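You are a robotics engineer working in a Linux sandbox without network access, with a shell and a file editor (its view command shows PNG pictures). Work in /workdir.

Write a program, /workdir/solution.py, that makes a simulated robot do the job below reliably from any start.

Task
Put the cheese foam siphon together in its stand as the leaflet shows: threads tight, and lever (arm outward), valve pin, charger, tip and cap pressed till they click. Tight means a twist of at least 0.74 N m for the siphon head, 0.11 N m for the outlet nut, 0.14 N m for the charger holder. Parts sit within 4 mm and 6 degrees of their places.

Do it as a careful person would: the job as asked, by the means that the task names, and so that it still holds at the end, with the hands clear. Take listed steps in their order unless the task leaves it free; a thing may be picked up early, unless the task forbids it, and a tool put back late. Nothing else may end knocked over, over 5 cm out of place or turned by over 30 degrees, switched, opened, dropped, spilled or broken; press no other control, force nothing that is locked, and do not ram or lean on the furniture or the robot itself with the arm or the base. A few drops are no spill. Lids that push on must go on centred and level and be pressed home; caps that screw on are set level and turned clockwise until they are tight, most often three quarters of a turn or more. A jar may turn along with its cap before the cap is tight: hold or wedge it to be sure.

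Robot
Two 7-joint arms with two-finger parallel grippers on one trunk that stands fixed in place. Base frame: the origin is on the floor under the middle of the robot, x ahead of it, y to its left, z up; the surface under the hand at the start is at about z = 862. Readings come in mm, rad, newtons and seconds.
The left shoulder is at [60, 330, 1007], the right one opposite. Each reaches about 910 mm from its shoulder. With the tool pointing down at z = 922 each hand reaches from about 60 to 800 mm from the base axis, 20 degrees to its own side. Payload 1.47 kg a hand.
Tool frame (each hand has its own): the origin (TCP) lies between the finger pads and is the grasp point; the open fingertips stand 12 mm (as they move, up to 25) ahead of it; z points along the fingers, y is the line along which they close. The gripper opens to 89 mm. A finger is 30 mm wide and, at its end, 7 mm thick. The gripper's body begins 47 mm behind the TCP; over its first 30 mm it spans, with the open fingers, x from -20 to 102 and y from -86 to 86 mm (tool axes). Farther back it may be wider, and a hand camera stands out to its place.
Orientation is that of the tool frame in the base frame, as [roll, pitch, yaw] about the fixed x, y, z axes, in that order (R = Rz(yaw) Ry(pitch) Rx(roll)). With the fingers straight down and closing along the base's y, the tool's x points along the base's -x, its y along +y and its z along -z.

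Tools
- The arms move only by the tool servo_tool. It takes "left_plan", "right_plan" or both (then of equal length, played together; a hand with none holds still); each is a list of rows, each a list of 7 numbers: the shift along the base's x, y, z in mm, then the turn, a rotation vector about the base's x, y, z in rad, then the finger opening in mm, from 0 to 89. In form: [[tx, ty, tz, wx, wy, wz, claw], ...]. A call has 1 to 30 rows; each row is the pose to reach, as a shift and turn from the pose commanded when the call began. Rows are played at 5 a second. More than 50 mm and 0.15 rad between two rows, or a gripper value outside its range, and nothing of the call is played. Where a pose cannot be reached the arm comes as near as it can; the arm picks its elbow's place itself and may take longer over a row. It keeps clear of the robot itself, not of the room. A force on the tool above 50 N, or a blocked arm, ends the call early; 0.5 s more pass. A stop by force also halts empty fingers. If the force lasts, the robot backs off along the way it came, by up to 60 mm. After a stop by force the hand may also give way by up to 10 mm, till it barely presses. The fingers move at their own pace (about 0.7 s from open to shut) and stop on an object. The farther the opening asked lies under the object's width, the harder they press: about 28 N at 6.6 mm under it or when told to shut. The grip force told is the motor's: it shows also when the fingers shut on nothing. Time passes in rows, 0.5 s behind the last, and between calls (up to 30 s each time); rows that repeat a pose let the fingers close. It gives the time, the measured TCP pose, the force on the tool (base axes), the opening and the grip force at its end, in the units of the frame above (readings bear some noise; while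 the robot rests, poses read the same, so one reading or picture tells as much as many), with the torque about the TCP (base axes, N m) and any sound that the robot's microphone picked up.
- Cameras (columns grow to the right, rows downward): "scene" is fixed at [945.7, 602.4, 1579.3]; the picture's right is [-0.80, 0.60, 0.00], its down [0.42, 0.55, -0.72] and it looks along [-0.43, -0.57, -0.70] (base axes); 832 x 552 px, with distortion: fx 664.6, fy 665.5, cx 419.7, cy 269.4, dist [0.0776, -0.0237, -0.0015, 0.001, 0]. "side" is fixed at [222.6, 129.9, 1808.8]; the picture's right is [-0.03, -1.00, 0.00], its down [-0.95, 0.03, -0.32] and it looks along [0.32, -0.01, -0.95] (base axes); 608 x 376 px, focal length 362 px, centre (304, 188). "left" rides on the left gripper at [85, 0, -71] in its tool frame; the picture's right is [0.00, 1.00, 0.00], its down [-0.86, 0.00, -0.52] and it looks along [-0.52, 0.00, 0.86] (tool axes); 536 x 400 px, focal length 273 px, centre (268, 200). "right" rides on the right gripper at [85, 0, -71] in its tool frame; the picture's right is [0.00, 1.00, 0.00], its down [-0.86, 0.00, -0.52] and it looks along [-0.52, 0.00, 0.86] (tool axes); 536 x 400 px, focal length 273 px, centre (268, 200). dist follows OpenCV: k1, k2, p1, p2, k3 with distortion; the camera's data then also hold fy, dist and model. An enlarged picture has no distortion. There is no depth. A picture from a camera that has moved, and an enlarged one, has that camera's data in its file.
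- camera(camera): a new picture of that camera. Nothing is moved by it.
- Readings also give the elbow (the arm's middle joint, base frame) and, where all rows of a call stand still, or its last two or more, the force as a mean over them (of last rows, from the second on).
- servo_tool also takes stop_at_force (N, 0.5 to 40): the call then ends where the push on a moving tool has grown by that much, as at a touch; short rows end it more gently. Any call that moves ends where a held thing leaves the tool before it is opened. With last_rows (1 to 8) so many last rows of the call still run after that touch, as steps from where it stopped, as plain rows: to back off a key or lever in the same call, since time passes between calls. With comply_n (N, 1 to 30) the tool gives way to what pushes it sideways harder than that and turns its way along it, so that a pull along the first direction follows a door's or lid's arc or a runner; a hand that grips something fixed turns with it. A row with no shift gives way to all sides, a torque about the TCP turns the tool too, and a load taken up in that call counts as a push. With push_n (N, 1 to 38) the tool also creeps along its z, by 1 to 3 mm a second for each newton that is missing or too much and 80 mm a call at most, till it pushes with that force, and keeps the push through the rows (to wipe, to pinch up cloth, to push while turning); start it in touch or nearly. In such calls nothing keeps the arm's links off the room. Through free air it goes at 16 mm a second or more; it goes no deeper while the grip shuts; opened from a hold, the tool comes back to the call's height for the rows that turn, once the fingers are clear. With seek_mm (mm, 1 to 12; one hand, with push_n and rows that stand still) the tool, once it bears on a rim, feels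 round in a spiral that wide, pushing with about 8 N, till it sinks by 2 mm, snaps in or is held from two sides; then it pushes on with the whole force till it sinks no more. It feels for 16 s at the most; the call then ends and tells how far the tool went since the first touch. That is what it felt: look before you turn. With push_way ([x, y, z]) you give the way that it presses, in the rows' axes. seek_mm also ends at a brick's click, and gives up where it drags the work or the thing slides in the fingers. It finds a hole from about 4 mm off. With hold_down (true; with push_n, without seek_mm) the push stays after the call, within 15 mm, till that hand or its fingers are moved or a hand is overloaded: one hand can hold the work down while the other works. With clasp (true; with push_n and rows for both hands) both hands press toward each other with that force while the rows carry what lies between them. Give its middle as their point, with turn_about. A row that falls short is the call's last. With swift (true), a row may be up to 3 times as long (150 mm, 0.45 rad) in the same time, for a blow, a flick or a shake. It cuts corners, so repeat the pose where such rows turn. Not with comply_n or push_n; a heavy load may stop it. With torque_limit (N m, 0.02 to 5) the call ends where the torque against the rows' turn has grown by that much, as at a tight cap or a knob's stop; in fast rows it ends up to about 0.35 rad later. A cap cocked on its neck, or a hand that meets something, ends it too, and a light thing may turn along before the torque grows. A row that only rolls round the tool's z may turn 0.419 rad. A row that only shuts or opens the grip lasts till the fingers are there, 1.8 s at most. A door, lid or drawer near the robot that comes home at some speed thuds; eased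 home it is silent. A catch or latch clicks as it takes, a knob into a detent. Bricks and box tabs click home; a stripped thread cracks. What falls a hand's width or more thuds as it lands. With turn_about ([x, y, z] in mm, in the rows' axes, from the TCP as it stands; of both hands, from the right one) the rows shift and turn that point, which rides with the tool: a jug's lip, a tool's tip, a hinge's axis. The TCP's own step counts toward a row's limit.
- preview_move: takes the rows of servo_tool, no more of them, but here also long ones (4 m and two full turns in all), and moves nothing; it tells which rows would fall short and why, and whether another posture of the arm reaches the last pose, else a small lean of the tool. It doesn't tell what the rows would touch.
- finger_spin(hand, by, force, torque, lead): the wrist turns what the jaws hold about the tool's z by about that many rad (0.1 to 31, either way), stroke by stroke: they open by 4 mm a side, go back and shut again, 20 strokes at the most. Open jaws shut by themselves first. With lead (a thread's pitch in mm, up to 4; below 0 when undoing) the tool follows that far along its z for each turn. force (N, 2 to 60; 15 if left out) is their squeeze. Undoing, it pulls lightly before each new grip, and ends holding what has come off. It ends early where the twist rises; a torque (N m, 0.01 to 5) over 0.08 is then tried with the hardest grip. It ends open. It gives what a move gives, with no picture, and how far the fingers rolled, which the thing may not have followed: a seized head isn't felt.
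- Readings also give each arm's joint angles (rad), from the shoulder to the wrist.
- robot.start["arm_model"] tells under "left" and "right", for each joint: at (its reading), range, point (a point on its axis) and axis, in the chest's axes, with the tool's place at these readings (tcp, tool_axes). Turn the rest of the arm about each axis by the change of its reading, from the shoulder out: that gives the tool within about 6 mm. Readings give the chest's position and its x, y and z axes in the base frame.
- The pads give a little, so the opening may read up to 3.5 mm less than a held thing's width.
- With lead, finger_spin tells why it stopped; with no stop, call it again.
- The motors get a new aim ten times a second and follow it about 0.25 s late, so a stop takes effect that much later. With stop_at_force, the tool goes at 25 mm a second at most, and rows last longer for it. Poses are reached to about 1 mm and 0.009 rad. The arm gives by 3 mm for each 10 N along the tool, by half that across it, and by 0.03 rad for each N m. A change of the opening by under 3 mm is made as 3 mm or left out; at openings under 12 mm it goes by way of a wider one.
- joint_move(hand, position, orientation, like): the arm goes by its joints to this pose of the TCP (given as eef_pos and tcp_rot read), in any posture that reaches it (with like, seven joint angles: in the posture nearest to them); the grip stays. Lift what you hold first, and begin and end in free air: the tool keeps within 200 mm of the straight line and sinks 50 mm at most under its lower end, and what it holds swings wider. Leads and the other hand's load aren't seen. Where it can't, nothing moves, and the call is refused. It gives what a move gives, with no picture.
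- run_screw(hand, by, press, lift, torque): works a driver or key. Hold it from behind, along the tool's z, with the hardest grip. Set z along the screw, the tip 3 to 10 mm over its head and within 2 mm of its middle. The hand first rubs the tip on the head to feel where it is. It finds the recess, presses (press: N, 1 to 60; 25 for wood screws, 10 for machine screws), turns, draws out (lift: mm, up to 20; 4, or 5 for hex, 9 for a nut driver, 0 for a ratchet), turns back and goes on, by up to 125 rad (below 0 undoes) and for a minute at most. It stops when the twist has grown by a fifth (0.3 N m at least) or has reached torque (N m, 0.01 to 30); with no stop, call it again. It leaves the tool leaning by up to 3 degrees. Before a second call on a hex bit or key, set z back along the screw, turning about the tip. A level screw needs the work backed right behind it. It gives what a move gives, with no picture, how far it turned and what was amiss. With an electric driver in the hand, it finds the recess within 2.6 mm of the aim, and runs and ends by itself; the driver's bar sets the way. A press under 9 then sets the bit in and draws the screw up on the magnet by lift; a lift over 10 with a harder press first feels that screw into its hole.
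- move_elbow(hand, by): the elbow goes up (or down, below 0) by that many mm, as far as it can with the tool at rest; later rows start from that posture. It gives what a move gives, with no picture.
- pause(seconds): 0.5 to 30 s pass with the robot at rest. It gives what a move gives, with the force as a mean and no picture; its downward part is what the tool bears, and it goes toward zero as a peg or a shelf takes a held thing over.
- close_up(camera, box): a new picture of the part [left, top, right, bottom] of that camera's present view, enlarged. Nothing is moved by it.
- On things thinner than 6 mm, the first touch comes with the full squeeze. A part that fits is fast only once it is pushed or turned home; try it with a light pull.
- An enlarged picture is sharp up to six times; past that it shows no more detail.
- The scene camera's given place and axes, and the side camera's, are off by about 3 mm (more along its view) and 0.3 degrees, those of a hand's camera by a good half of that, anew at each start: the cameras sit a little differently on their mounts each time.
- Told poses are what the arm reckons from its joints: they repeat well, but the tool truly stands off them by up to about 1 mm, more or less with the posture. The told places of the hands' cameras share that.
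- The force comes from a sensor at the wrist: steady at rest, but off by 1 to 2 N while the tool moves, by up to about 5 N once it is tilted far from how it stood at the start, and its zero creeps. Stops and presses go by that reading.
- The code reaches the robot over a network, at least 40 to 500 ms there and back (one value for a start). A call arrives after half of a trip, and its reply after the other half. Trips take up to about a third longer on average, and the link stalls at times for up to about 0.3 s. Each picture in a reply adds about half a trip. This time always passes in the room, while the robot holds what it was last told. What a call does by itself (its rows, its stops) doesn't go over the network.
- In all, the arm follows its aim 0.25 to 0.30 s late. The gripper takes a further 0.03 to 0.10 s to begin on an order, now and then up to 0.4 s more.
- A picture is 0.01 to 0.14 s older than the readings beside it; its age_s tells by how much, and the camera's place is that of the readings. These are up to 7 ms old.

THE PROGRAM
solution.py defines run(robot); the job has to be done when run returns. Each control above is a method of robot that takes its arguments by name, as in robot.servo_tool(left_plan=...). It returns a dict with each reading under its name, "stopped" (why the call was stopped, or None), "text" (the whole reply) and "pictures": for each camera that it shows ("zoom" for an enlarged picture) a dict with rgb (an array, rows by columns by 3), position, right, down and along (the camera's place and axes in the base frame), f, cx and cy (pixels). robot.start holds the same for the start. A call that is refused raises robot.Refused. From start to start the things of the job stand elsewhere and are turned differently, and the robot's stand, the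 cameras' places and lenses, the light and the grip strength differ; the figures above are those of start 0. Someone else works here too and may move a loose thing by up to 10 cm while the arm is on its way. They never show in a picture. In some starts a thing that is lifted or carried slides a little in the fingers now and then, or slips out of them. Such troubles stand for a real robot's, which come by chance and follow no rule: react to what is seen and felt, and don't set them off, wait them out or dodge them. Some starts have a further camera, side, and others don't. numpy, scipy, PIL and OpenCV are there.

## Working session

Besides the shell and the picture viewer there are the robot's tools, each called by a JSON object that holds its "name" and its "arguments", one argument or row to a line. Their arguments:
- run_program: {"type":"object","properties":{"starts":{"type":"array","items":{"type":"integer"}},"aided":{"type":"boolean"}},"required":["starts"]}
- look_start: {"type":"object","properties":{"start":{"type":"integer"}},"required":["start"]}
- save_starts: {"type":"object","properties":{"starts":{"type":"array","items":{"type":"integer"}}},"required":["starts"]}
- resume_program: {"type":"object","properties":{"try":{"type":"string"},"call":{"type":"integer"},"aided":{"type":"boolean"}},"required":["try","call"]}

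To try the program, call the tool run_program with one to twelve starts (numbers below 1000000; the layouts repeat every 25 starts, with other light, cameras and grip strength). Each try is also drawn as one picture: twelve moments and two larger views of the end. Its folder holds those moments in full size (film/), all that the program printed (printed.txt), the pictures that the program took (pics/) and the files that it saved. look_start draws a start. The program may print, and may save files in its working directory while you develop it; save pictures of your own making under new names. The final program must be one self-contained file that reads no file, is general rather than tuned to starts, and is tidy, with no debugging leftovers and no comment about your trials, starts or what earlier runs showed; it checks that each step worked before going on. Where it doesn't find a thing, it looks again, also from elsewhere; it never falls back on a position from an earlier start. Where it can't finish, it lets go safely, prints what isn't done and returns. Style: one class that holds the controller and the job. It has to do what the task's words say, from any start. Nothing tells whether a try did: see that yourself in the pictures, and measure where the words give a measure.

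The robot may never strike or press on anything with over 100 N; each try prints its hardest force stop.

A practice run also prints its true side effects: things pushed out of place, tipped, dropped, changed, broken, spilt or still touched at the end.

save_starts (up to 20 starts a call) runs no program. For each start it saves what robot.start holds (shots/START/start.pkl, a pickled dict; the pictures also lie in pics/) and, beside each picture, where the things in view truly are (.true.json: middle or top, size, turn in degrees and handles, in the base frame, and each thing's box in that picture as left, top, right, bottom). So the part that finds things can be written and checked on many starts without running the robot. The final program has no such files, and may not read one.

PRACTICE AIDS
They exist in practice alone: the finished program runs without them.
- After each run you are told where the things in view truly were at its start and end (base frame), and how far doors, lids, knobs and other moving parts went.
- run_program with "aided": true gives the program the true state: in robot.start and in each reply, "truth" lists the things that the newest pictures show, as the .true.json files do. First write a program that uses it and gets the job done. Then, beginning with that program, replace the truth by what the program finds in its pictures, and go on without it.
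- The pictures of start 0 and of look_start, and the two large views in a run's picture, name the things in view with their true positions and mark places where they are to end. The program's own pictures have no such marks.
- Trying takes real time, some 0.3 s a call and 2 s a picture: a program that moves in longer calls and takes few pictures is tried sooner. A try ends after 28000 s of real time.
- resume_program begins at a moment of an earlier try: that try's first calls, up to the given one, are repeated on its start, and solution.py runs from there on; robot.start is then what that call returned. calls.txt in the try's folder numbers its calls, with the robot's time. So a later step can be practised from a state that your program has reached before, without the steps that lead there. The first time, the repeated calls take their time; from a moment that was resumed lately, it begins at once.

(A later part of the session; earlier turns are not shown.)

View /workdir/runs/056_start261/film.png

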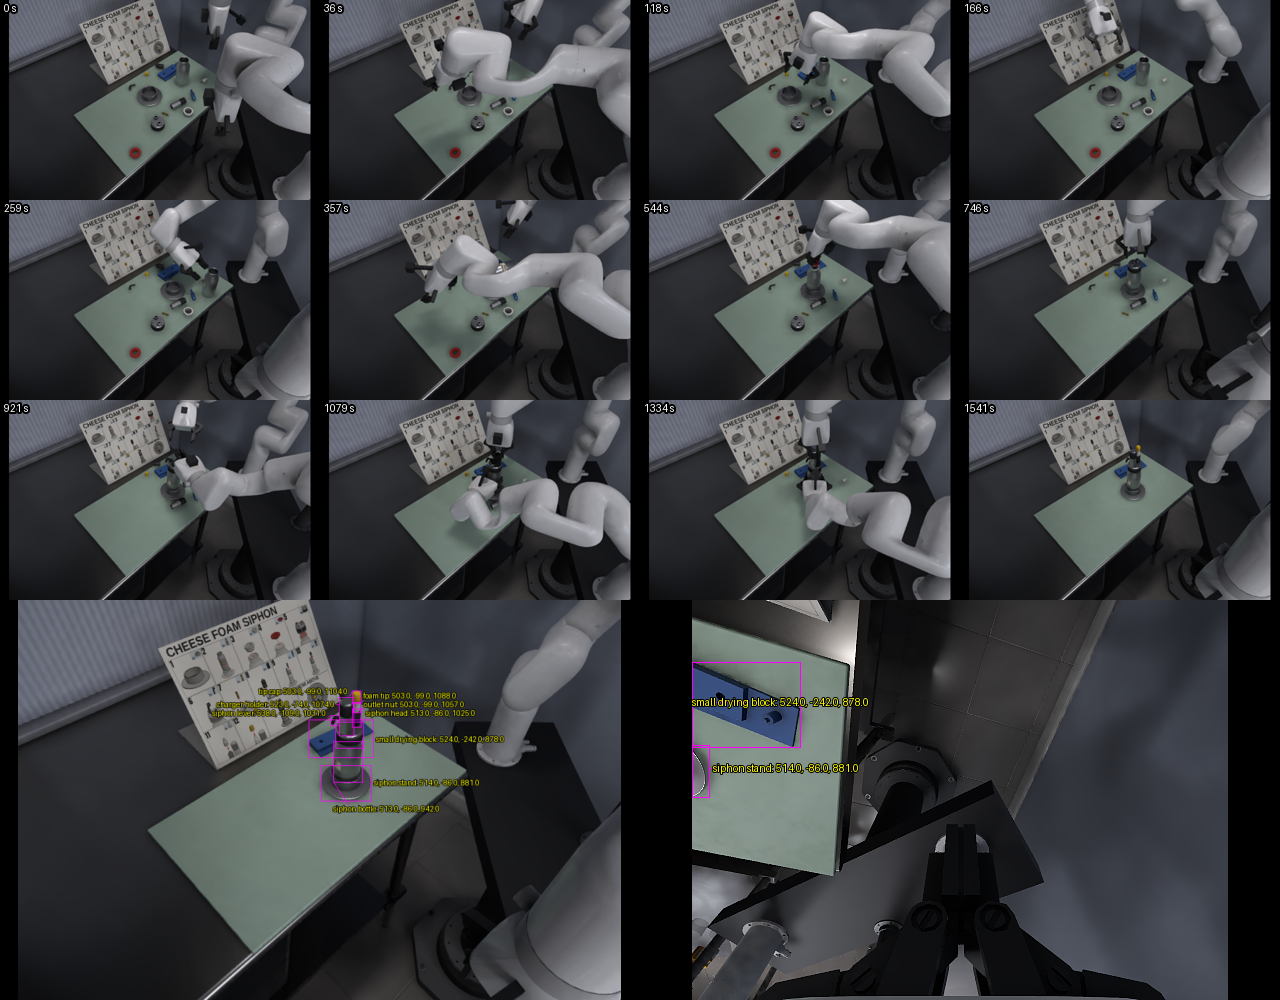

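{"name": "run_program", "arguments": {
  "starts": [263,264,265,266,267,268,269,270],
  "aided": false
}}

```text
start 263: the program ran to its end; ended at 1023 s after 604 calls; force stops 0; side effects: none; picture: runs/057_start263/film.png
truly, at the start (base frame, mm): siphon stand middle [460.0, 19.0, 881.0], turned 90.0 degrees; siphon bottle middle [578.0, 112.0, 934.0], turned 158.0 degrees; neck sieve middle [446.0, 337.0, 871.0], turned -119.0 degrees; head gasket middle [446.0, 230.0, 867.0], turned 14.0 degrees; siphon head middle [595.0, 271.0, 884.0], turned 124.0 degrees; siphon lever middle [357.0, -101.0, 868.0], turned -173.0 degrees; brass valve pin middle [451.0, -212.0, 866.0], turned 129.0 degrees; outlet nut middle [492.0, -170.0, 873.0], turned 95.0 degrees; gas charger middle [320.0, -60.0, 871.0], turned 37.0 degrees; charger holder middle [587.0, -286.0, 875.0], turned 149.0 degrees; foam tip middle [348.0, 93.0, 871.0], turned 83.0 degrees; tip cap middle [656.0, -92.0, 871.0], turned -63.0 degrees; small drying block middle [573.0, -150.0, 878.0], turned -90.0 degrees
truly, at the end (base frame, mm): siphon stand middle [460.0, 19.0, 881.0], turned 90.0 degrees; siphon bottle middle [459.0, 20.0, 942.0], turned -141.0 degrees; neck sieve middle [459.0, 20.0, 1010.0], turned -105.0 degrees; head gasket middle [459.0, 21.0, 1018.0], turned 30.0 degrees; siphon head middle [459.0, 20.0, 1025.0], turned -46.0 degrees; siphon lever middle [433.0, -1.0, 1031.0], turned -48.0 degrees; brass valve pin middle [447.0, 32.0, 1050.0], turned -47.0 degrees; outlet nut middle [447.0, 32.0, 1057.0], turned 168.0 degrees; gas charger middle [469.0, 9.0, 1067.0], turned -73.0 degrees; charger holder middle [587.0, -286.0, 875.0], turned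 149.0 degrees; foam tip middle [348.0, 93.0, 871.0], turned 83.0 degrees; tip cap middle [656.0, -92.0, 871.0], turned -63.0 degrees
The head is tight at 0.94 N m.
The lever is pressed home, with a click.
The pin is pressed home, with a click.
The nut is tight at 0.19 N m.
The charger is pressed home, with a click.
Not fitted: holder, tip, cap

start 264: the program ran to its end; ended at 1263 s after 731 calls; force stops 0; side effects: none; picture: runs/057_start264/film.png
truly, at the start (base frame, mm): siphon stand middle [575.0, 4.0, 881.0], turned 158.0 degrees; siphon bottle middle [708.0, 97.0, 934.0], turned 14.0 degrees; neck sieve middle [475.0, 110.0, 871.0], turned 63.0 degrees; head gasket middle [685.0, 216.0, 867.0], turned 152.0 degrees; siphon head middle [789.0, 159.0, 884.0], turned 62.0 degrees; siphon lever middle [455.0, -190.0, 870.0], turned 143.0 degrees; brass valve pin middle [540.0, 201.0, 866.0], turned 4.0 degrees; outlet nut middle [378.0, -38.0, 873.0], turned -112.0 degrees; gas charger middle [467.0, -103.0, 871.0], turned 166.0 degrees; charger holder middle [484.0, -300.0, 875.0], turned 36.0 degrees; foam tip middle [385.0, 60.0, 871.0], turned 162.0 degrees; tip cap middle [610.0, -113.0, 871.0], turned -54.0 degrees; small drying block middle [484.0, -208.0, 878.0], turned -134.0 degrees
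truly, at the end (base frame, mm): siphon stand middle [483.0, -21.0, 881.0], turned 158.0 degrees; siphon bottle middle [482.0, -20.0, 942.0], turned 166.0 degrees; neck sieve middle [482.0, -19.0, 1010.0], turned 173.0 degrees; head gasket middle [483.0, -19.0, 1018.0], turned -109.0 degrees; siphon head middle [482.0, -20.0, 1025.0], turned -49.0 degrees; siphon lever middle [455.0, -40.0, 1031.0], turned -50.0 degrees; brass valve pin middle [471.0, -7.0, 1050.0], turned 48.0 degrees; outlet nut middle [471.0, -7.0, 1057.0], turned -17.0 degrees; gas charger middle [492.0, -31.0, 1067.0], turned -80.0 degrees; charger holder middle [492.0, -31.0, 1074.0], turned -71.0 degrees; foam tip middle [471.0, -7.0, 1088.0], turned 99.0 degrees; tip cap middle [471.0, -7.0, 1104.0], turned -130.0 degrees; small drying block middle [484.0, -208.0, 878.0], turned -134.0 degrees
The head is tight at 0.81 N m.
The lever is pressed home, with a click.
The pin is pressed home, with a click.
The nut is tight at 0.20 N m.
The charger is pressed home, with a click.
The holder is tight at 0.23 N m.
The tip is pressed home, with a click.
The cap is pressed home, with a click.
The siphon is put together.

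start 265: the program ran to its end; ended at 1550 s after 878 calls; force stops 0; side effects: none; picture: runs/057_start265/film.png
truly, at the start (base frame, mm): siphon stand middle [694.0, 209.0, 881.0], turned 2.0 degrees; siphon bottle middle [813.0, 92.0, 934.0], turned -77.0 degrees; neck sieve middle [539.0, -39.0, 871.0], turned 59.0 degrees; head gasket middle [551.0, 84.0, 867.0], turned -136.0 degrees; siphon head middle [632.0, 17.0, 884.0], turned -77.0 degrees; siphon lever middle [282.0, -63.0, 874.0], turned -70.0 degrees; brass valve pin middle [376.0, -21.0, 866.0], turned 86.0 degrees; outlet nut middle [509.0, 33.0, 873.0], turned 155.0 degrees; gas charger middle [332.0, -71.0, 871.0], turned -99.0 degrees; charger holder middle [466.0, -72.0, 875.0], turned -46.0 degrees; foam tip middle [387.0, -121.0, 871.0], turned 127.0 degrees; tip cap middle [755.0, -7.0, 871.0], turned -167.0 degrees; small drying block middle [476.0, -193.0, 878.0], turned -135.0 degrees
truly, at the end (base frame, mm): siphon stand middle [510.0, 77.0, 881.0], turned 2.0 degrees; siphon bottle middle [509.0, 76.0, 942.0], turned 74.0 degrees; neck sieve middle [508.0, 76.0, 1010.0], turned -90.0 degrees; head gasket middle [507.0, 76.0, 1018.0], turned -8.0 degrees; siphon head middle [509.0, 76.0, 1025.0], turned -65.0 degrees; siphon lever middle [477.0, 64.0, 1031.0], turned -65.0 degrees; brass valve pin middle [501.0, 91.0, 1050.0], turned 140.0 degrees; outlet nut middle [501.0, 91.0, 1057.0], turned -167.0 degrees; gas charger middle [515.0, 62.0, 1067.0], turned -73.0 degrees; charger holder middle [515.0, 62.0, 1074.0], turned -59.0 degrees; foam tip middle [501.0, 91.0, 1088.0], turned 99.0 degrees; tip cap middle [501.0, 91.0, 1104.0], turned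 -124.0 degrees; small drying block middle [476.0, -193.0, 878.0], turned -135.0 degrees
The head is tight at 1.06 N m.
The lever is pressed home, with a click.
The pin is pressed home, with a click.
The nut is tight at 0.20 N m.
The charger is pressed home, with a click.
The holder is tight at 0.23 N m.
The tip is pressed home, with a click.
The cap is pressed home, with a click.
The siphon is put together.

start 266: the program ran to its end; ended at 1321 s after 764 calls; force stops 0; side effects: none; picture: runs/057_start266/film.png
truly, at the start (base frame, mm): siphon stand middle [615.0, 202.0, 881.0], turned 4.0 degrees; siphon bottle middle [743.0, 222.0, 934.0], turned 161.0 degrees; neck sieve middle [705.0, -61.0, 871.0], turned -149.0 degrees; head gasket middle [618.0, -12.0, 867.0], turned -113.0 degrees; siphon head middle [479.0, 189.0, 884.0], turned 148.0 degrees; siphon lever middle [587.0, -91.0, 868.0], turned 58.0 degrees; brass valve pin middle [526.0, 15.0, 866.0], turned 58.0 degrees; outlet nut middle [539.0, -340.0, 873.0], turned -48.0 degrees; gas charger middle [811.0, -283.0, 871.0], turned 122.0 degrees; charger holder middle [587.0, -267.0, 875.0], turned -21.0 degrees; foam tip middle [682.0, 22.0, 871.0], turned 136.0 degrees; tip cap middle [510.0, -76.0, 871.0], turned 1.0 degrees
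truly, at the end (base frame, mm): siphon stand middle [507.0, 64.0, 881.0], turned 4.0 degrees; siphon bottle middle [506.0, 64.0, 942.0], turned -167.0 degrees; neck sieve middle [507.0, 65.0, 1010.0], turned -43.0 degrees; head gasket middle [506.0, 65.0, 1018.0], turned -38.0 degrees; siphon head middle [506.0, 64.0, 1025.0], turned 26.0 degrees; siphon lever middle [518.0, 33.0, 1031.0], turned 26.0 degrees; brass valve pin middle [491.0, 57.0, 1050.0], turned -118.0 degrees; outlet nut middle [491.0, 57.0, 1057.0], turned -134.0 degrees; gas charger middle [520.0, 71.0, 1067.0], turned -66.0 degrees; charger holder middle [520.0, 71.0, 1074.0], turned -54.0 degrees; foam tip middle [491.0, 57.0, 1088.0], turned -113.0 degrees; tip cap middle [491.0, 57.0, 1104.0], turned 10.0 degrees
The head is tight at 1.01 N m.
The lever is pressed home, with a click.
The pin is pressed home, with a click.
The nut is tight at 0.19 N m.
The charger is pressed home, with a click.
The holder is tight at 0.22 N m.
The tip is pressed home, with a click.
The cap is pressed home, with a click.
The siphon is put together.

start 267: the program ran to its end; ended at 1609 s after 954 calls; force stops 0; side effects: none; picture: runs/057_start267/film.png
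truly, at the start (base frame, mm): siphon stand middle [671.0, 95.0, 881.0], turned -130.0 degrees; siphon bottle middle [833.0, 157.0, 934.0], turned 92.0 degrees; neck sieve middle [460.0, 56.0, 871.0], turned 106.0 degrees; head gasket middle [655.0, 296.0, 867.0], turned 99.0 degrees; siphon head middle [770.0, 263.0, 884.0], turned -43.0 degrees; siphon lever middle [816.0, 58.0, 868.0], turned -50.0 degrees; brass valve pin middle [314.0, -59.0, 866.0], turned -18.0 degrees; outlet nut middle [595.0, 220.0, 873.0], turned -60.0 degrees; gas charger middle [501.0, -223.0, 876.0], turned -21.0 degrees; charger holder middle [427.0, -80.0, 875.0], turned -34.0 degrees; foam tip middle [569.0, 58.0, 871.0], turned 55.0 degrees; tip cap middle [634.0, -8.0, 871.0], turned -83.0 degrees; small drying block middle [554.0, -161.0, 878.0], turned -127.0 degrees
truly, at the end (base frame, mm): siphon stand middle [444.0, -77.0, 881.0], turned -131.0 degrees; siphon bottle middle [444.0, -77.0, 942.0], turned 117.0 degrees; neck sieve middle [443.0, -76.0, 1010.0], turned -74.0 degrees; head gasket middle [444.0, -77.0, 1018.0], turned -111.0 degrees; siphon head middle [444.0, -77.0, 1025.0], turned -78.0 degrees; siphon lever middle [411.0, -81.0, 1031.0], turned -77.0 degrees; brass valve pin middle [440.0, -60.0, 1050.0], turned -65.0 degrees; outlet nut middle [440.0, -60.0, 1057.0], turned -30.0 degrees; gas charger middle [447.0, -92.0, 1067.0], turned -69.0 degrees; charger holder middle [447.0, -91.0, 1074.0], turned -62.0 degrees; foam tip middle [440.0, -60.0, 1088.0], turned 118.0 degrees; tip cap middle [440.0, -60.0, 1104.0], turned -35.0 degrees
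The head is tight at 1.05 N m.
The lever is pressed home, without a click.
The lever is pressed home, with a click.
The pin is pressed home, with a click.
The nut is tight at 0.19 N m.
The charger is pressed home, with a click.
The holder is tight at 0.22 N m.
The tip is pressed home, with a click.
The cap is pressed home, with a click.
The siphon is put together.

start 268: the program ran to its end; ended at 1681 s after 862 calls; force stops 0; side effects: none; picture: runs/057_start268/film.png
truly, at the start (base frame, mm): siphon stand middle [537.0, -18.0, 881.0], turned -94.0 degrees; siphon bottle middle [430.0, 227.0, 934.0], turned -11.0 degrees; neck sieve middle [553.0, 118.0, 871.0], turned -81.0 degrees; head gasket middle [474.0, 117.0, 867.0], turned -37.0 degrees; siphon head middle [616.0, 224.0, 884.0], turned -59.0 degrees; siphon lever middle [748.0, 6.0, 856.0], turned -37.0 degrees; brass valve pin middle [520.0, -112.0, 866.0], turned 47.0 degrees; outlet nut middle [448.0, -250.0, 873.0], turned -148.0 degrees; gas charger middle [451.0, -116.0, 871.0], turned -175.0 degrees; charger holder middle [663.0, 12.0, 875.0], turned -20.0 degrees; foam tip middle [686.0, -292.0, 871.0], turned 155.0 degrees; tip cap middle [435.0, -39.0, 871.0], turned 145.0 degrees; small drying block middle [623.0, -200.0, 878.0], turned -90.0 degrees
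truly, at the end (base frame, mm): siphon stand middle [465.0, 5.0, 881.0], turned -94.0 degrees; siphon bottle middle [464.0, 5.0, 942.0], turned -21.0 degrees; neck sieve middle [463.0, 6.0, 1010.0], turned -95.0 degrees; head gasket middle [464.0, 6.0, 1018.0], turned -47.0 degrees; siphon head middle [464.0, 5.0, 1025.0], turned 90.0 degrees; siphon lever middle [497.0, 2.0, 1031.0], turned 89.0 degrees; brass valve pin middle [464.0, -12.0, 1050.0], turned -114.0 degrees; outlet nut middle [464.0, -12.0, 1057.0], turned 170.0 degrees; gas charger middle [464.0, 20.0, 1067.0], turned 93.0 degrees; charger holder middle [464.0, 20.0, 1074.0], turned 99.0 degrees; foam tip middle [464.0, -12.0, 1088.0], turned -90.0 degrees; tip cap middle [464.0, -12.0, 1104.0], turned 175.0 degrees
The head is tight at 0.99 N m.
The lever is pressed home, with a click.
The pin is pressed home, with a click.
The nut is tight at 0.20 N m.
The charger is pressed home, with a click.
The holder is tight at 0.21 N m.
The tip is pressed home, with a click.
The cap is pressed home, with a click.
The siphon is put together.

start 269: the program ran to its end; ended at 1404 s after 761 calls; force stops 0; side effects: none; picture: runs/057_start269/film.png
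truly, at the start (base frame, mm): siphon stand middle [513.0, -29.0, 881.0], turned -137.0 degrees; siphon bottle middle [615.0, -105.0, 934.0], turned -2.0 degrees; neck sieve middle [602.0, 93.0, 871.0], turned 43.0 degrees; head gasket middle [523.0, 146.0, 867.0], turned -81.0 degrees; siphon head middle [671.0, 46.0, 884.0], turned 9.0 degrees; siphon lever middle [370.0, -230.0, 870.0], turned 45.0 degrees; brass valve pin middle [350.0, -143.0, 866.0], turned 93.0 degrees; outlet nut middle [414.0, 87.0, 873.0], turned -37.0 degrees; gas charger middle [559.0, -188.0, 871.0], turned 17.0 degrees; charger holder middle [285.0, -142.0, 875.0], turned -44.0 degrees; foam tip middle [433.0, -83.0, 871.0], turned -25.0 degrees; tip cap middle [374.0, -12.0, 871.0], turned 37.0 degrees; small drying block middle [427.0, -202.0, 878.0], turned -132.0 degrees
truly, at the end (base frame, mm): siphon stand middle [513.0, -29.0, 881.0], turned -137.0 degrees; siphon bottle middle [512.0, -28.0, 942.0], turned 136.0 degrees; neck sieve middle [512.0, -28.0, 1010.0], turned 148.0 degrees; head gasket middle [512.0, -28.0, 1018.0], turned -8.0 degrees; siphon head middle [512.0, -28.0, 1025.0], turned -79.0 degrees; siphon lever middle [479.0, -31.0, 1031.0], turned -80.0 degrees; brass valve pin middle [509.0, -11.0, 1050.0], turned -63.0 degrees; outlet nut middle [509.0, -11.0, 1057.0], turned -24.0 degrees; gas charger middle [515.0, -43.0, 1067.0], turned -74.0 degrees; charger holder middle [515.0, -42.0, 1074.0], turned -72.0 degrees; foam tip middle [509.0, -11.0, 1088.0], turned 94.0 degrees; tip cap middle [509.0, -11.0, 1104.0], turned -86.0 degrees; small drying block middle [427.0, -202.0, 878.0], turned -132.0 degrees
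The head is tight at 1.08 N m.
The lever is pressed home, with a click.
The pin is pressed home, with a click.
The nut is tight at 0.19 N m.
The charger is pressed home, with a click.
The holder is tight at 0.21 N m.
The tip is pressed home, with a click.
The cap is pressed home, with a click.
The siphon is put together.

start 270: the program ran to its end; ended at 1330 s after 809 calls; force stops 0; side effects: none; picture: runs/057_start270/film.png
truly, at the start (base frame, mm): siphon stand middle [618.0, -32.0, 881.0], turned -27.0 degrees; siphon bottle middle [662.0, 175.0, 934.0], turned -53.0 degrees; neck sieve middle [771.0, 175.0, 871.0], turned -42.0 degrees; head gasket middle [558.0, 84.0, 867.0], turned -52.0 degrees; siphon head middle [622.0, 263.0, 884.0], turned 69.0 degrees; siphon lever middle [287.0, -175.0, 868.0], turned -88.0 degrees; brass valve pin middle [314.0, -112.0, 866.0], turned 124.0 degrees; outlet nut middle [237.0, -62.0, 873.0], turned 95.0 degrees; gas charger middle [407.0, -30.0, 871.0], turned -41.0 degrees; charger holder middle [363.0, -69.0, 875.0], turned -23.0 degrees; foam tip middle [442.0, 97.0, 871.0], turned -85.0 degrees; tip cap middle [470.0, 28.0, 871.0], turned -20.0 degrees; small drying block middle [476.0, -193.0, 878.0], turned -135.0 degrees
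truly, at the end (base frame, mm): siphon stand middle [509.0, -46.0, 881.0], turned -25.0 degrees; siphon bottle middle [508.0, -46.0, 942.0], turned -152.0 degrees; neck sieve middle [508.0, -45.0, 1010.0], turned 152.0 degrees; head gasket middle [508.0, -45.0, 1018.0], turned 148.0 degrees; siphon head middle [508.0, -46.0, 1025.0], turned 89.0 degrees; siphon lever middle [542.0, -49.0, 1031.0], turned 88.0 degrees; brass valve pin middle [508.0, -63.0, 1050.0], turned -118.0 degrees; outlet nut middle [508.0, -63.0, 1057.0], turned 137.0 degrees; gas charger middle [509.0, -31.0, 1067.0], turned 87.0 degrees; charger holder middle [509.0, -31.0, 1074.0], turned 94.0 degrees; foam tip middle [508.0, -63.0, 1088.0], turned -90.0 degrees; tip cap middle [508.0, -63.0, 1104.0], turned 133.0 degrees; small drying block middle [476.0, -193.0, 878.0], turned -135.0 degrees
The head is tight at 1.14 N m.
The lever is pressed home, with a click.
The pin is pressed home, with a click.
The nut is tight at 0.19 N m.
The charger is pressed home, with a click.
The holder is tight at 0.23 N m.
The tip is pressed home, with a click.
The cap is pressed home, with a click.
The siphon is put together.
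```

```bash
cd /workdir; python3 dev/seq.py 057_start263 0 75 | tr '\n' ' ' | sed 's/  */ /g'; echo; echo; python3 dev/seq.py 057_start263 490 610 | tr '\n' ' ' | sed 's/  */ /g'; echo; sed -n '1,150p' src/5_find.py
```

```text
JJJ #4 8s cam(406,44,1226).....J #10 14s cam(474,206,1243)....JJ #16 18s cam(487,-117,1242).... p023>(461,33) p024>(579,-142) #22 22s cam(474,206,1242) p025>(595,95) p026>(600,276) p028>(446,338) #25 28s cam(487,-118,1242) p029>(460,213) p030>(289,-132) p031>(330,-65) p033>(656,-85) p034>(452,-204) p035>(495,-165) #31 39s cam(474,206,1242) p036>(348,93) #32 44s cam(487,-118,1242) p038>(360,-92) JJJ #36 51s cam(444,-10,1092) p044>(463,24) JJ #39 56s cam(592,24,1049) p048>(449,25) JJ #42 61s cam(393,139,1049) p051>(464,16) JJJJ #47 70s cam(463,159,1049) p058>(462,17) JJJJ #52 79s cam(536,-19,1077) p064>(455,27) JJ #55 84s cam(328,20,1049) p068>(470,21) JJJJ #60 94s cam(526,-92,1048) p074>(454,31) JJJJ #65 103s cam(523,-95,1049) p081>(453,27) SJ #68 136s cam(588,43,1087).SSSSSJJ 

SSSJJSJJ #498 901s cam(446,-133,1159) p550>(526,328) J #500 904s cam(564,-63,1192) p552>(323,139) SJJ #504 911s cam(246,-44,977) p556>(283,-134) J #506 913s cam(262,-17,1006) p558>(280,-122) JJ #509 918s cam(281,-27,1038) p561>(265,-128) J #511 921s cam(278,5,1008) p563>(274,-115) J #513 925s cam(278,-12,1013) p565>(272,-96) J #515 928s cam(277,18,1018) p567>(273,-89) J #517 931s cam(253,56,994) p569>(274,-71) .... p574>(349,-219) p575>(343,-186) p576>(354,-244) . p578>(217,-109) p579>(279,-122) JJSJJJ #534 948s cam(258,-43,1007) p587>(284,13) ....... p595>(284,105) p596>(284,129) p597>(201,105) SJ #547 958s cam(285,10,1124) p600>(286,16) SJ #550 963s cam(258,-54,1006) p603>(284,3) ...... p610>(283,90) p611>(259,61) . p613>(201,90) SJ #563 972s cam(285,1,1124) p616>(285,6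) SJ #566 976s cam(263,-50,1017) p619>(287,-2) ....... p627>(259,47) p628>(235,8) p629>(259,109) JJJJ #581 992s cam(261,38,1028) p634>(231,17) J #583 997s cam(189,-4,1013) p637>(250,13) ....... p645>(317,-37) p646>(268,80) p647>(342,-41) JJSJJ #599 1012s cam(378,-66,1199) p653>(625,142) JJ #602 1017s cam(376,90,1200) p656>(624,-116) JJ 
    # ------------------------------------------------------------------ finding things

    def tint(self, view, colour):
        """Per pixel: how much it looks like this colour (0 to 1)."""
        if colour not in view:
            ratio = cv2.GaussianBlur(view["rgb"].astype(np.float32), (0, 0), 0.9) / self.mat_colour[view["camera"]]
            usual, spread = np.float32(COLOURS[colour])
            off = (np.log(ratio + 0.08) @ SHADES.T - usual) / spread
            view[colour] = 1 / (1 + dot(off, off) ** 3)
        return view[colour]

    def ridges(self, view, slack):
        """For eight directions: how clear an edge of that direction is within slack pixels."""
        if ("ridges", slack) not in view:
            slopes = self.slopes(view)
            steep = slopes[..., 0]
            crest = np.clip(3 * steep / cv2.dilate(steep, np.ones((3, 3))) - 2, 0, 1) * steep ** 2 / (steep ** 2 + 2)
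            reach = cv2.getStructuringElement(cv2.MORPH_ELLIPSE, (2 * slack + 1,) * 2)
            view["ridges", slack] = np.stack([cv2.blur(cv2.dilate(
                crest * np.clip(2.5 * slopes[..., 1:] @ np.float32(way[:2]) - 1.2, 0, 1), reach), (3, 3))
                .astype(np.float16) for way in heading(circle(8))])
        return view["ridges", slack]

    def sketch(self, name, pose, eye):
        """A few points of a thing as seen from about there: on its edges (with tangents), faces and around it."""
        middle, reach = self.extent(name)
        way = carry(inverse(pose), eye) - middle
        key = name, tuple(np.round(5 * unit(way))), round(2 * np.log(size(way)))
        if key not in self.cache:
            points, tangents, normals, weights = self.outline(name, pose, eye)
            frames, lengths, _, colours = self.skin(name)
            facing = dot(frames[:, 2], unit(middle + way - frames[:, 0]))
            faces = np.flatnonzero((colours != "") & (facing > np.where(colours == "mirror", 0.8, 0.35)))
            faces = faces[evenly(lengths[faces] * facing[faces], 90)]
            faces = faces[~self.hidden(frames[faces, 0] + 0.3 * frames[faces, 2], middle + way, {name: np.eye(4)})]
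            edges, faces = evenly(weights, 60), faces[::1 + len(faces) // 40]
            rays = unit(points[edges] - middle - way)
            aside = unit(np.cross(rays, tangents[edges]))
            around = points[edges] + aside * np.sign(dot(aside, normals[edges]))[:, None] * (2.5 + reach / 20)
            around = around[~self.hidden(around + 2 * reach * rays, middle + way, {name: np.eye(4)})]
            self.cache[key] = points[edges], tangents[edges], frames[faces, 0], colours[faces], around
        return self.cache[key]

    def likeness(self, view, name, pose, offsets):
        """How well the view's colours suit the thing at the pose, shifted by each of the offsets (0 to 1)."""
        _, _, faces, colours, _ = self.sketch(name, pose, place(view["pose"]))
        pixels = self.project(view, carry(pose, faces) + offsets[:, None])
        return sum((self.sample(self.tint(view, colour), pixels[:, colours == colour]).sum(1)
                    for colour in set(colours)), np.zeros(len(offsets))) / max(len(faces), 1)

    def rests(self, name, odd=False):
        """The ways in which a thing usually lies on a level top, or all the other ways."""
        if name == "leaflet":
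            return turn(Z, bearing(axis(self.mat, 0)) + np.arange(-0.36, 0.37, 0.04)) @ turn(Y, LEAFLET_LEAN)
        if name == "lever":
            roll, pitch = grid(circle(12), (-1, -0.5, 0, 0.5, 1)) if odd else ([np.pi / 2, -np.pi / 2], 0.09)
            tilts = turn(Y, pitch) @ turn(X, roll)
        elif odd:
            tilts = turn(Y, np.array([0, 0.12, 0.38, 0.5, 0.62, 1]) * np.pi)
        else:
            tilts = turn(Y, [0 if name in STANDING else np.pi / 2])
        found = []
        for tilt in tilts:
            level = shift(-carry(tilt, self.extent(name)[0])) @ tilt
            level[2, 3] -= self.bottom(name, level)
            round_about = abs(tilt[2, 2]) > 0.999 and name not in ("head", "lever", "block")
            found += list(turn(Z, circle(1 if round_about else 48 if name == "block" else 24)) @ level)
        return found

    def guesses(self, view, name, near=None, odd=False, off_mat=False):
        """Rough poses of a thing that suit the view, best first; near is a point and a distance."""
        middle, reach = self.extent(name)
        eye, step = place(view["pose"]), np.clip(reach / 8, 2, 5)
        spots = self.mat_spots(step, 130)
        x, y, _ = carry(inverse(self.mat), spots).T
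        if near:
            wanted = size((spots - near[0])[:, :2]) < near[1]
        elif name == "leaflet":
            wanted = x > MAT_HALF[0] - 20
        else:
            wanted = ((self.mat_margin(spots) < -8) == off_mat) & (x > -MAT_HALF[0] - 8)
        rests = self.rests(name, odd)
        scale = view["focal"] / (eye[2] - MAT_Z)
        own = np.max([self.tint(view, colour) for colour in set(self.skin(name)[3]) - {""}], 0)
        middles = spots + carry(rests[len(rests) // 2], middle)
        pixels = np.round(self.project(view, middles)).astype(int)
        wanted &= ((pixels >= 0) & (pixels < own.shape[::-1])).all(1)
        wanted[wanted] = cv2.blur(own, (int(1.2 * min(reach, 70) * scale) | 1,) * 2).T[tuple(pixels[wanted].T)] > 0.1
        wanted[wanted] = ~self.hidden(middles[wanted] + 4 * Z, eye, {n: p for n, p in self.poses.items() if n != name})
        spots, cells = spots[wanted], (x // 90 * 100 + y // 90)[wanted]
        ridges = self.ridges(view, int(np.clip(round(0.6 * step * scale), 1, 8)))
        found = []
        for cell, rest in itertools.product(set(cells), rests):
            centre = spots[cells == cell].mean(0)
            pose, offsets = shift(centre) @ rest, spots[cells == cell] - centre
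            colour = self.likeness(view, name, pose, offsets)
            offsets, colour = offsets[colour > 0.3], colour[colour > 0.3]
            if not len(offsets):
                continue
            points, tangents, _, _, around = self.sketch(name, pose, eye)
            alike = self.sample(own, self.project(view, carry(pose, around) + offsets[:, None])).mean(1)
            along = self.project(view, carry(pose, points + tangents)) - self.project(view, carry(pose, points))
            ways = np.round((bearing(along) + np.pi / 2) * 8 / np.pi).astype(int) % 8
            pixels = np.round(self.project(view, carry(pose, points) + offsets[:, None])).astype(int)
            inside = np.clip(pixels, 0, np.array(ridges.shape[:0:-1]) - 1)
            edges = np.where((pixels == inside).all(-1), ridges[ways, inside[..., 1], inside[..., 0]], 0.2)
            scores = edges.mean(1) * colour * (1 - (0.4 if odd else 0.8) * alike)
            found += [(scores[i], offsets[i], pose) for i in np.argsort(-scores)[:4]]
        found.sort(key=lambda guess: -guess[0])
        return [(score, shift(offset) @ pose) for score, offset, pose in found[:400] if score > 0.08]

    def bunches(self, name, guesses):
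        """The guesses sorted by place: for each place its best score and a few clearly different poses."""
        bunches = []
        for score, pose in guesses:
            apart = [size(self.middle(name, pose) - self.middle(name, poses[0])) for _, poses in bunches]
            if min(apart, default=np.inf) > 0.5 * self.extent(name)[1] + 4:
                bunches.append((score, [pose]))
                continue
            poses = bunches[np.argmin(apart)][1]
            if all(size(twist(pose, other)) > 0.4 or size(place(pose) - place(other)) > 9 for other in poses[:12]):
                poses.append(pose)
        return bunches

    def judge(self, view, name, pose):
        """Fit a loose thing to the view from a rough pose; the sighting's worth counts edges and colours."""
        ray = unit(self.middle(name, pose) - place(view["pose"]))
        tilt = 0.015 if abs(pose[2, 2]) > 0.999 or name == "leaflet" else 0.12
        spread = np.diag([2.5, 2.5, 2.5, tilt, tilt, min(4 / self.extent(name)[1], 0.14)])
        spread[:3, :3] += 3 * np.outer(ray, ray)
        sighting = self.sight(view, {name: pose}, spread)
        colour = 1 if name == "bottle" else self.likeness(view, name, sighting["pose"], np.zeros((1, 3)))[0]
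        edges = sighting["score"] / (0.55 if name in FAINT else 0.72) * min(sighting["shown"] / 0.6, 1)
        return dict(sighting, edges=edges, worth=edges * min(colour / 0.7, 1), view=view)

    def settled(self, name, pose, eye):
        """The pose, laid level and onto the table, the mat or the block where it is nearly so."""
        up = pose[2, :3]
        rests = [(-0.135, np.sign(up[1]), -0.045)] if name == "lever" else [up * Z, up * (X + Y)]
        for rest in unit(np.array(rests)):
            if rest @ up > 0.988:
                pose = displaced(pose, self.extent(name)[0], np.r_[0, 0, 0, np.cross(pose[:3, :3] @ rest, Z)])
        ray, points = self.middle(name, pose) - eye, carry(pose, self.skin(name)[0][:, 0])
        ground = np.maximum(self.floor(self.middle(name, pose)), self.block_top(points, 4) * (name in PARTS[1:]))
        gap = (points[:, 2] - ground).min()
        way = Z + 8 * unit(ray)[2] * unit(ray)
        return shift(-gap * way / way[2]) @ pose if gap < 1 + size(ray) / 70 and name != "leaflet" else pose

    def clashes(self, name, pose):
        """Whether a thing at this pose would lie partly inside another one."""
```

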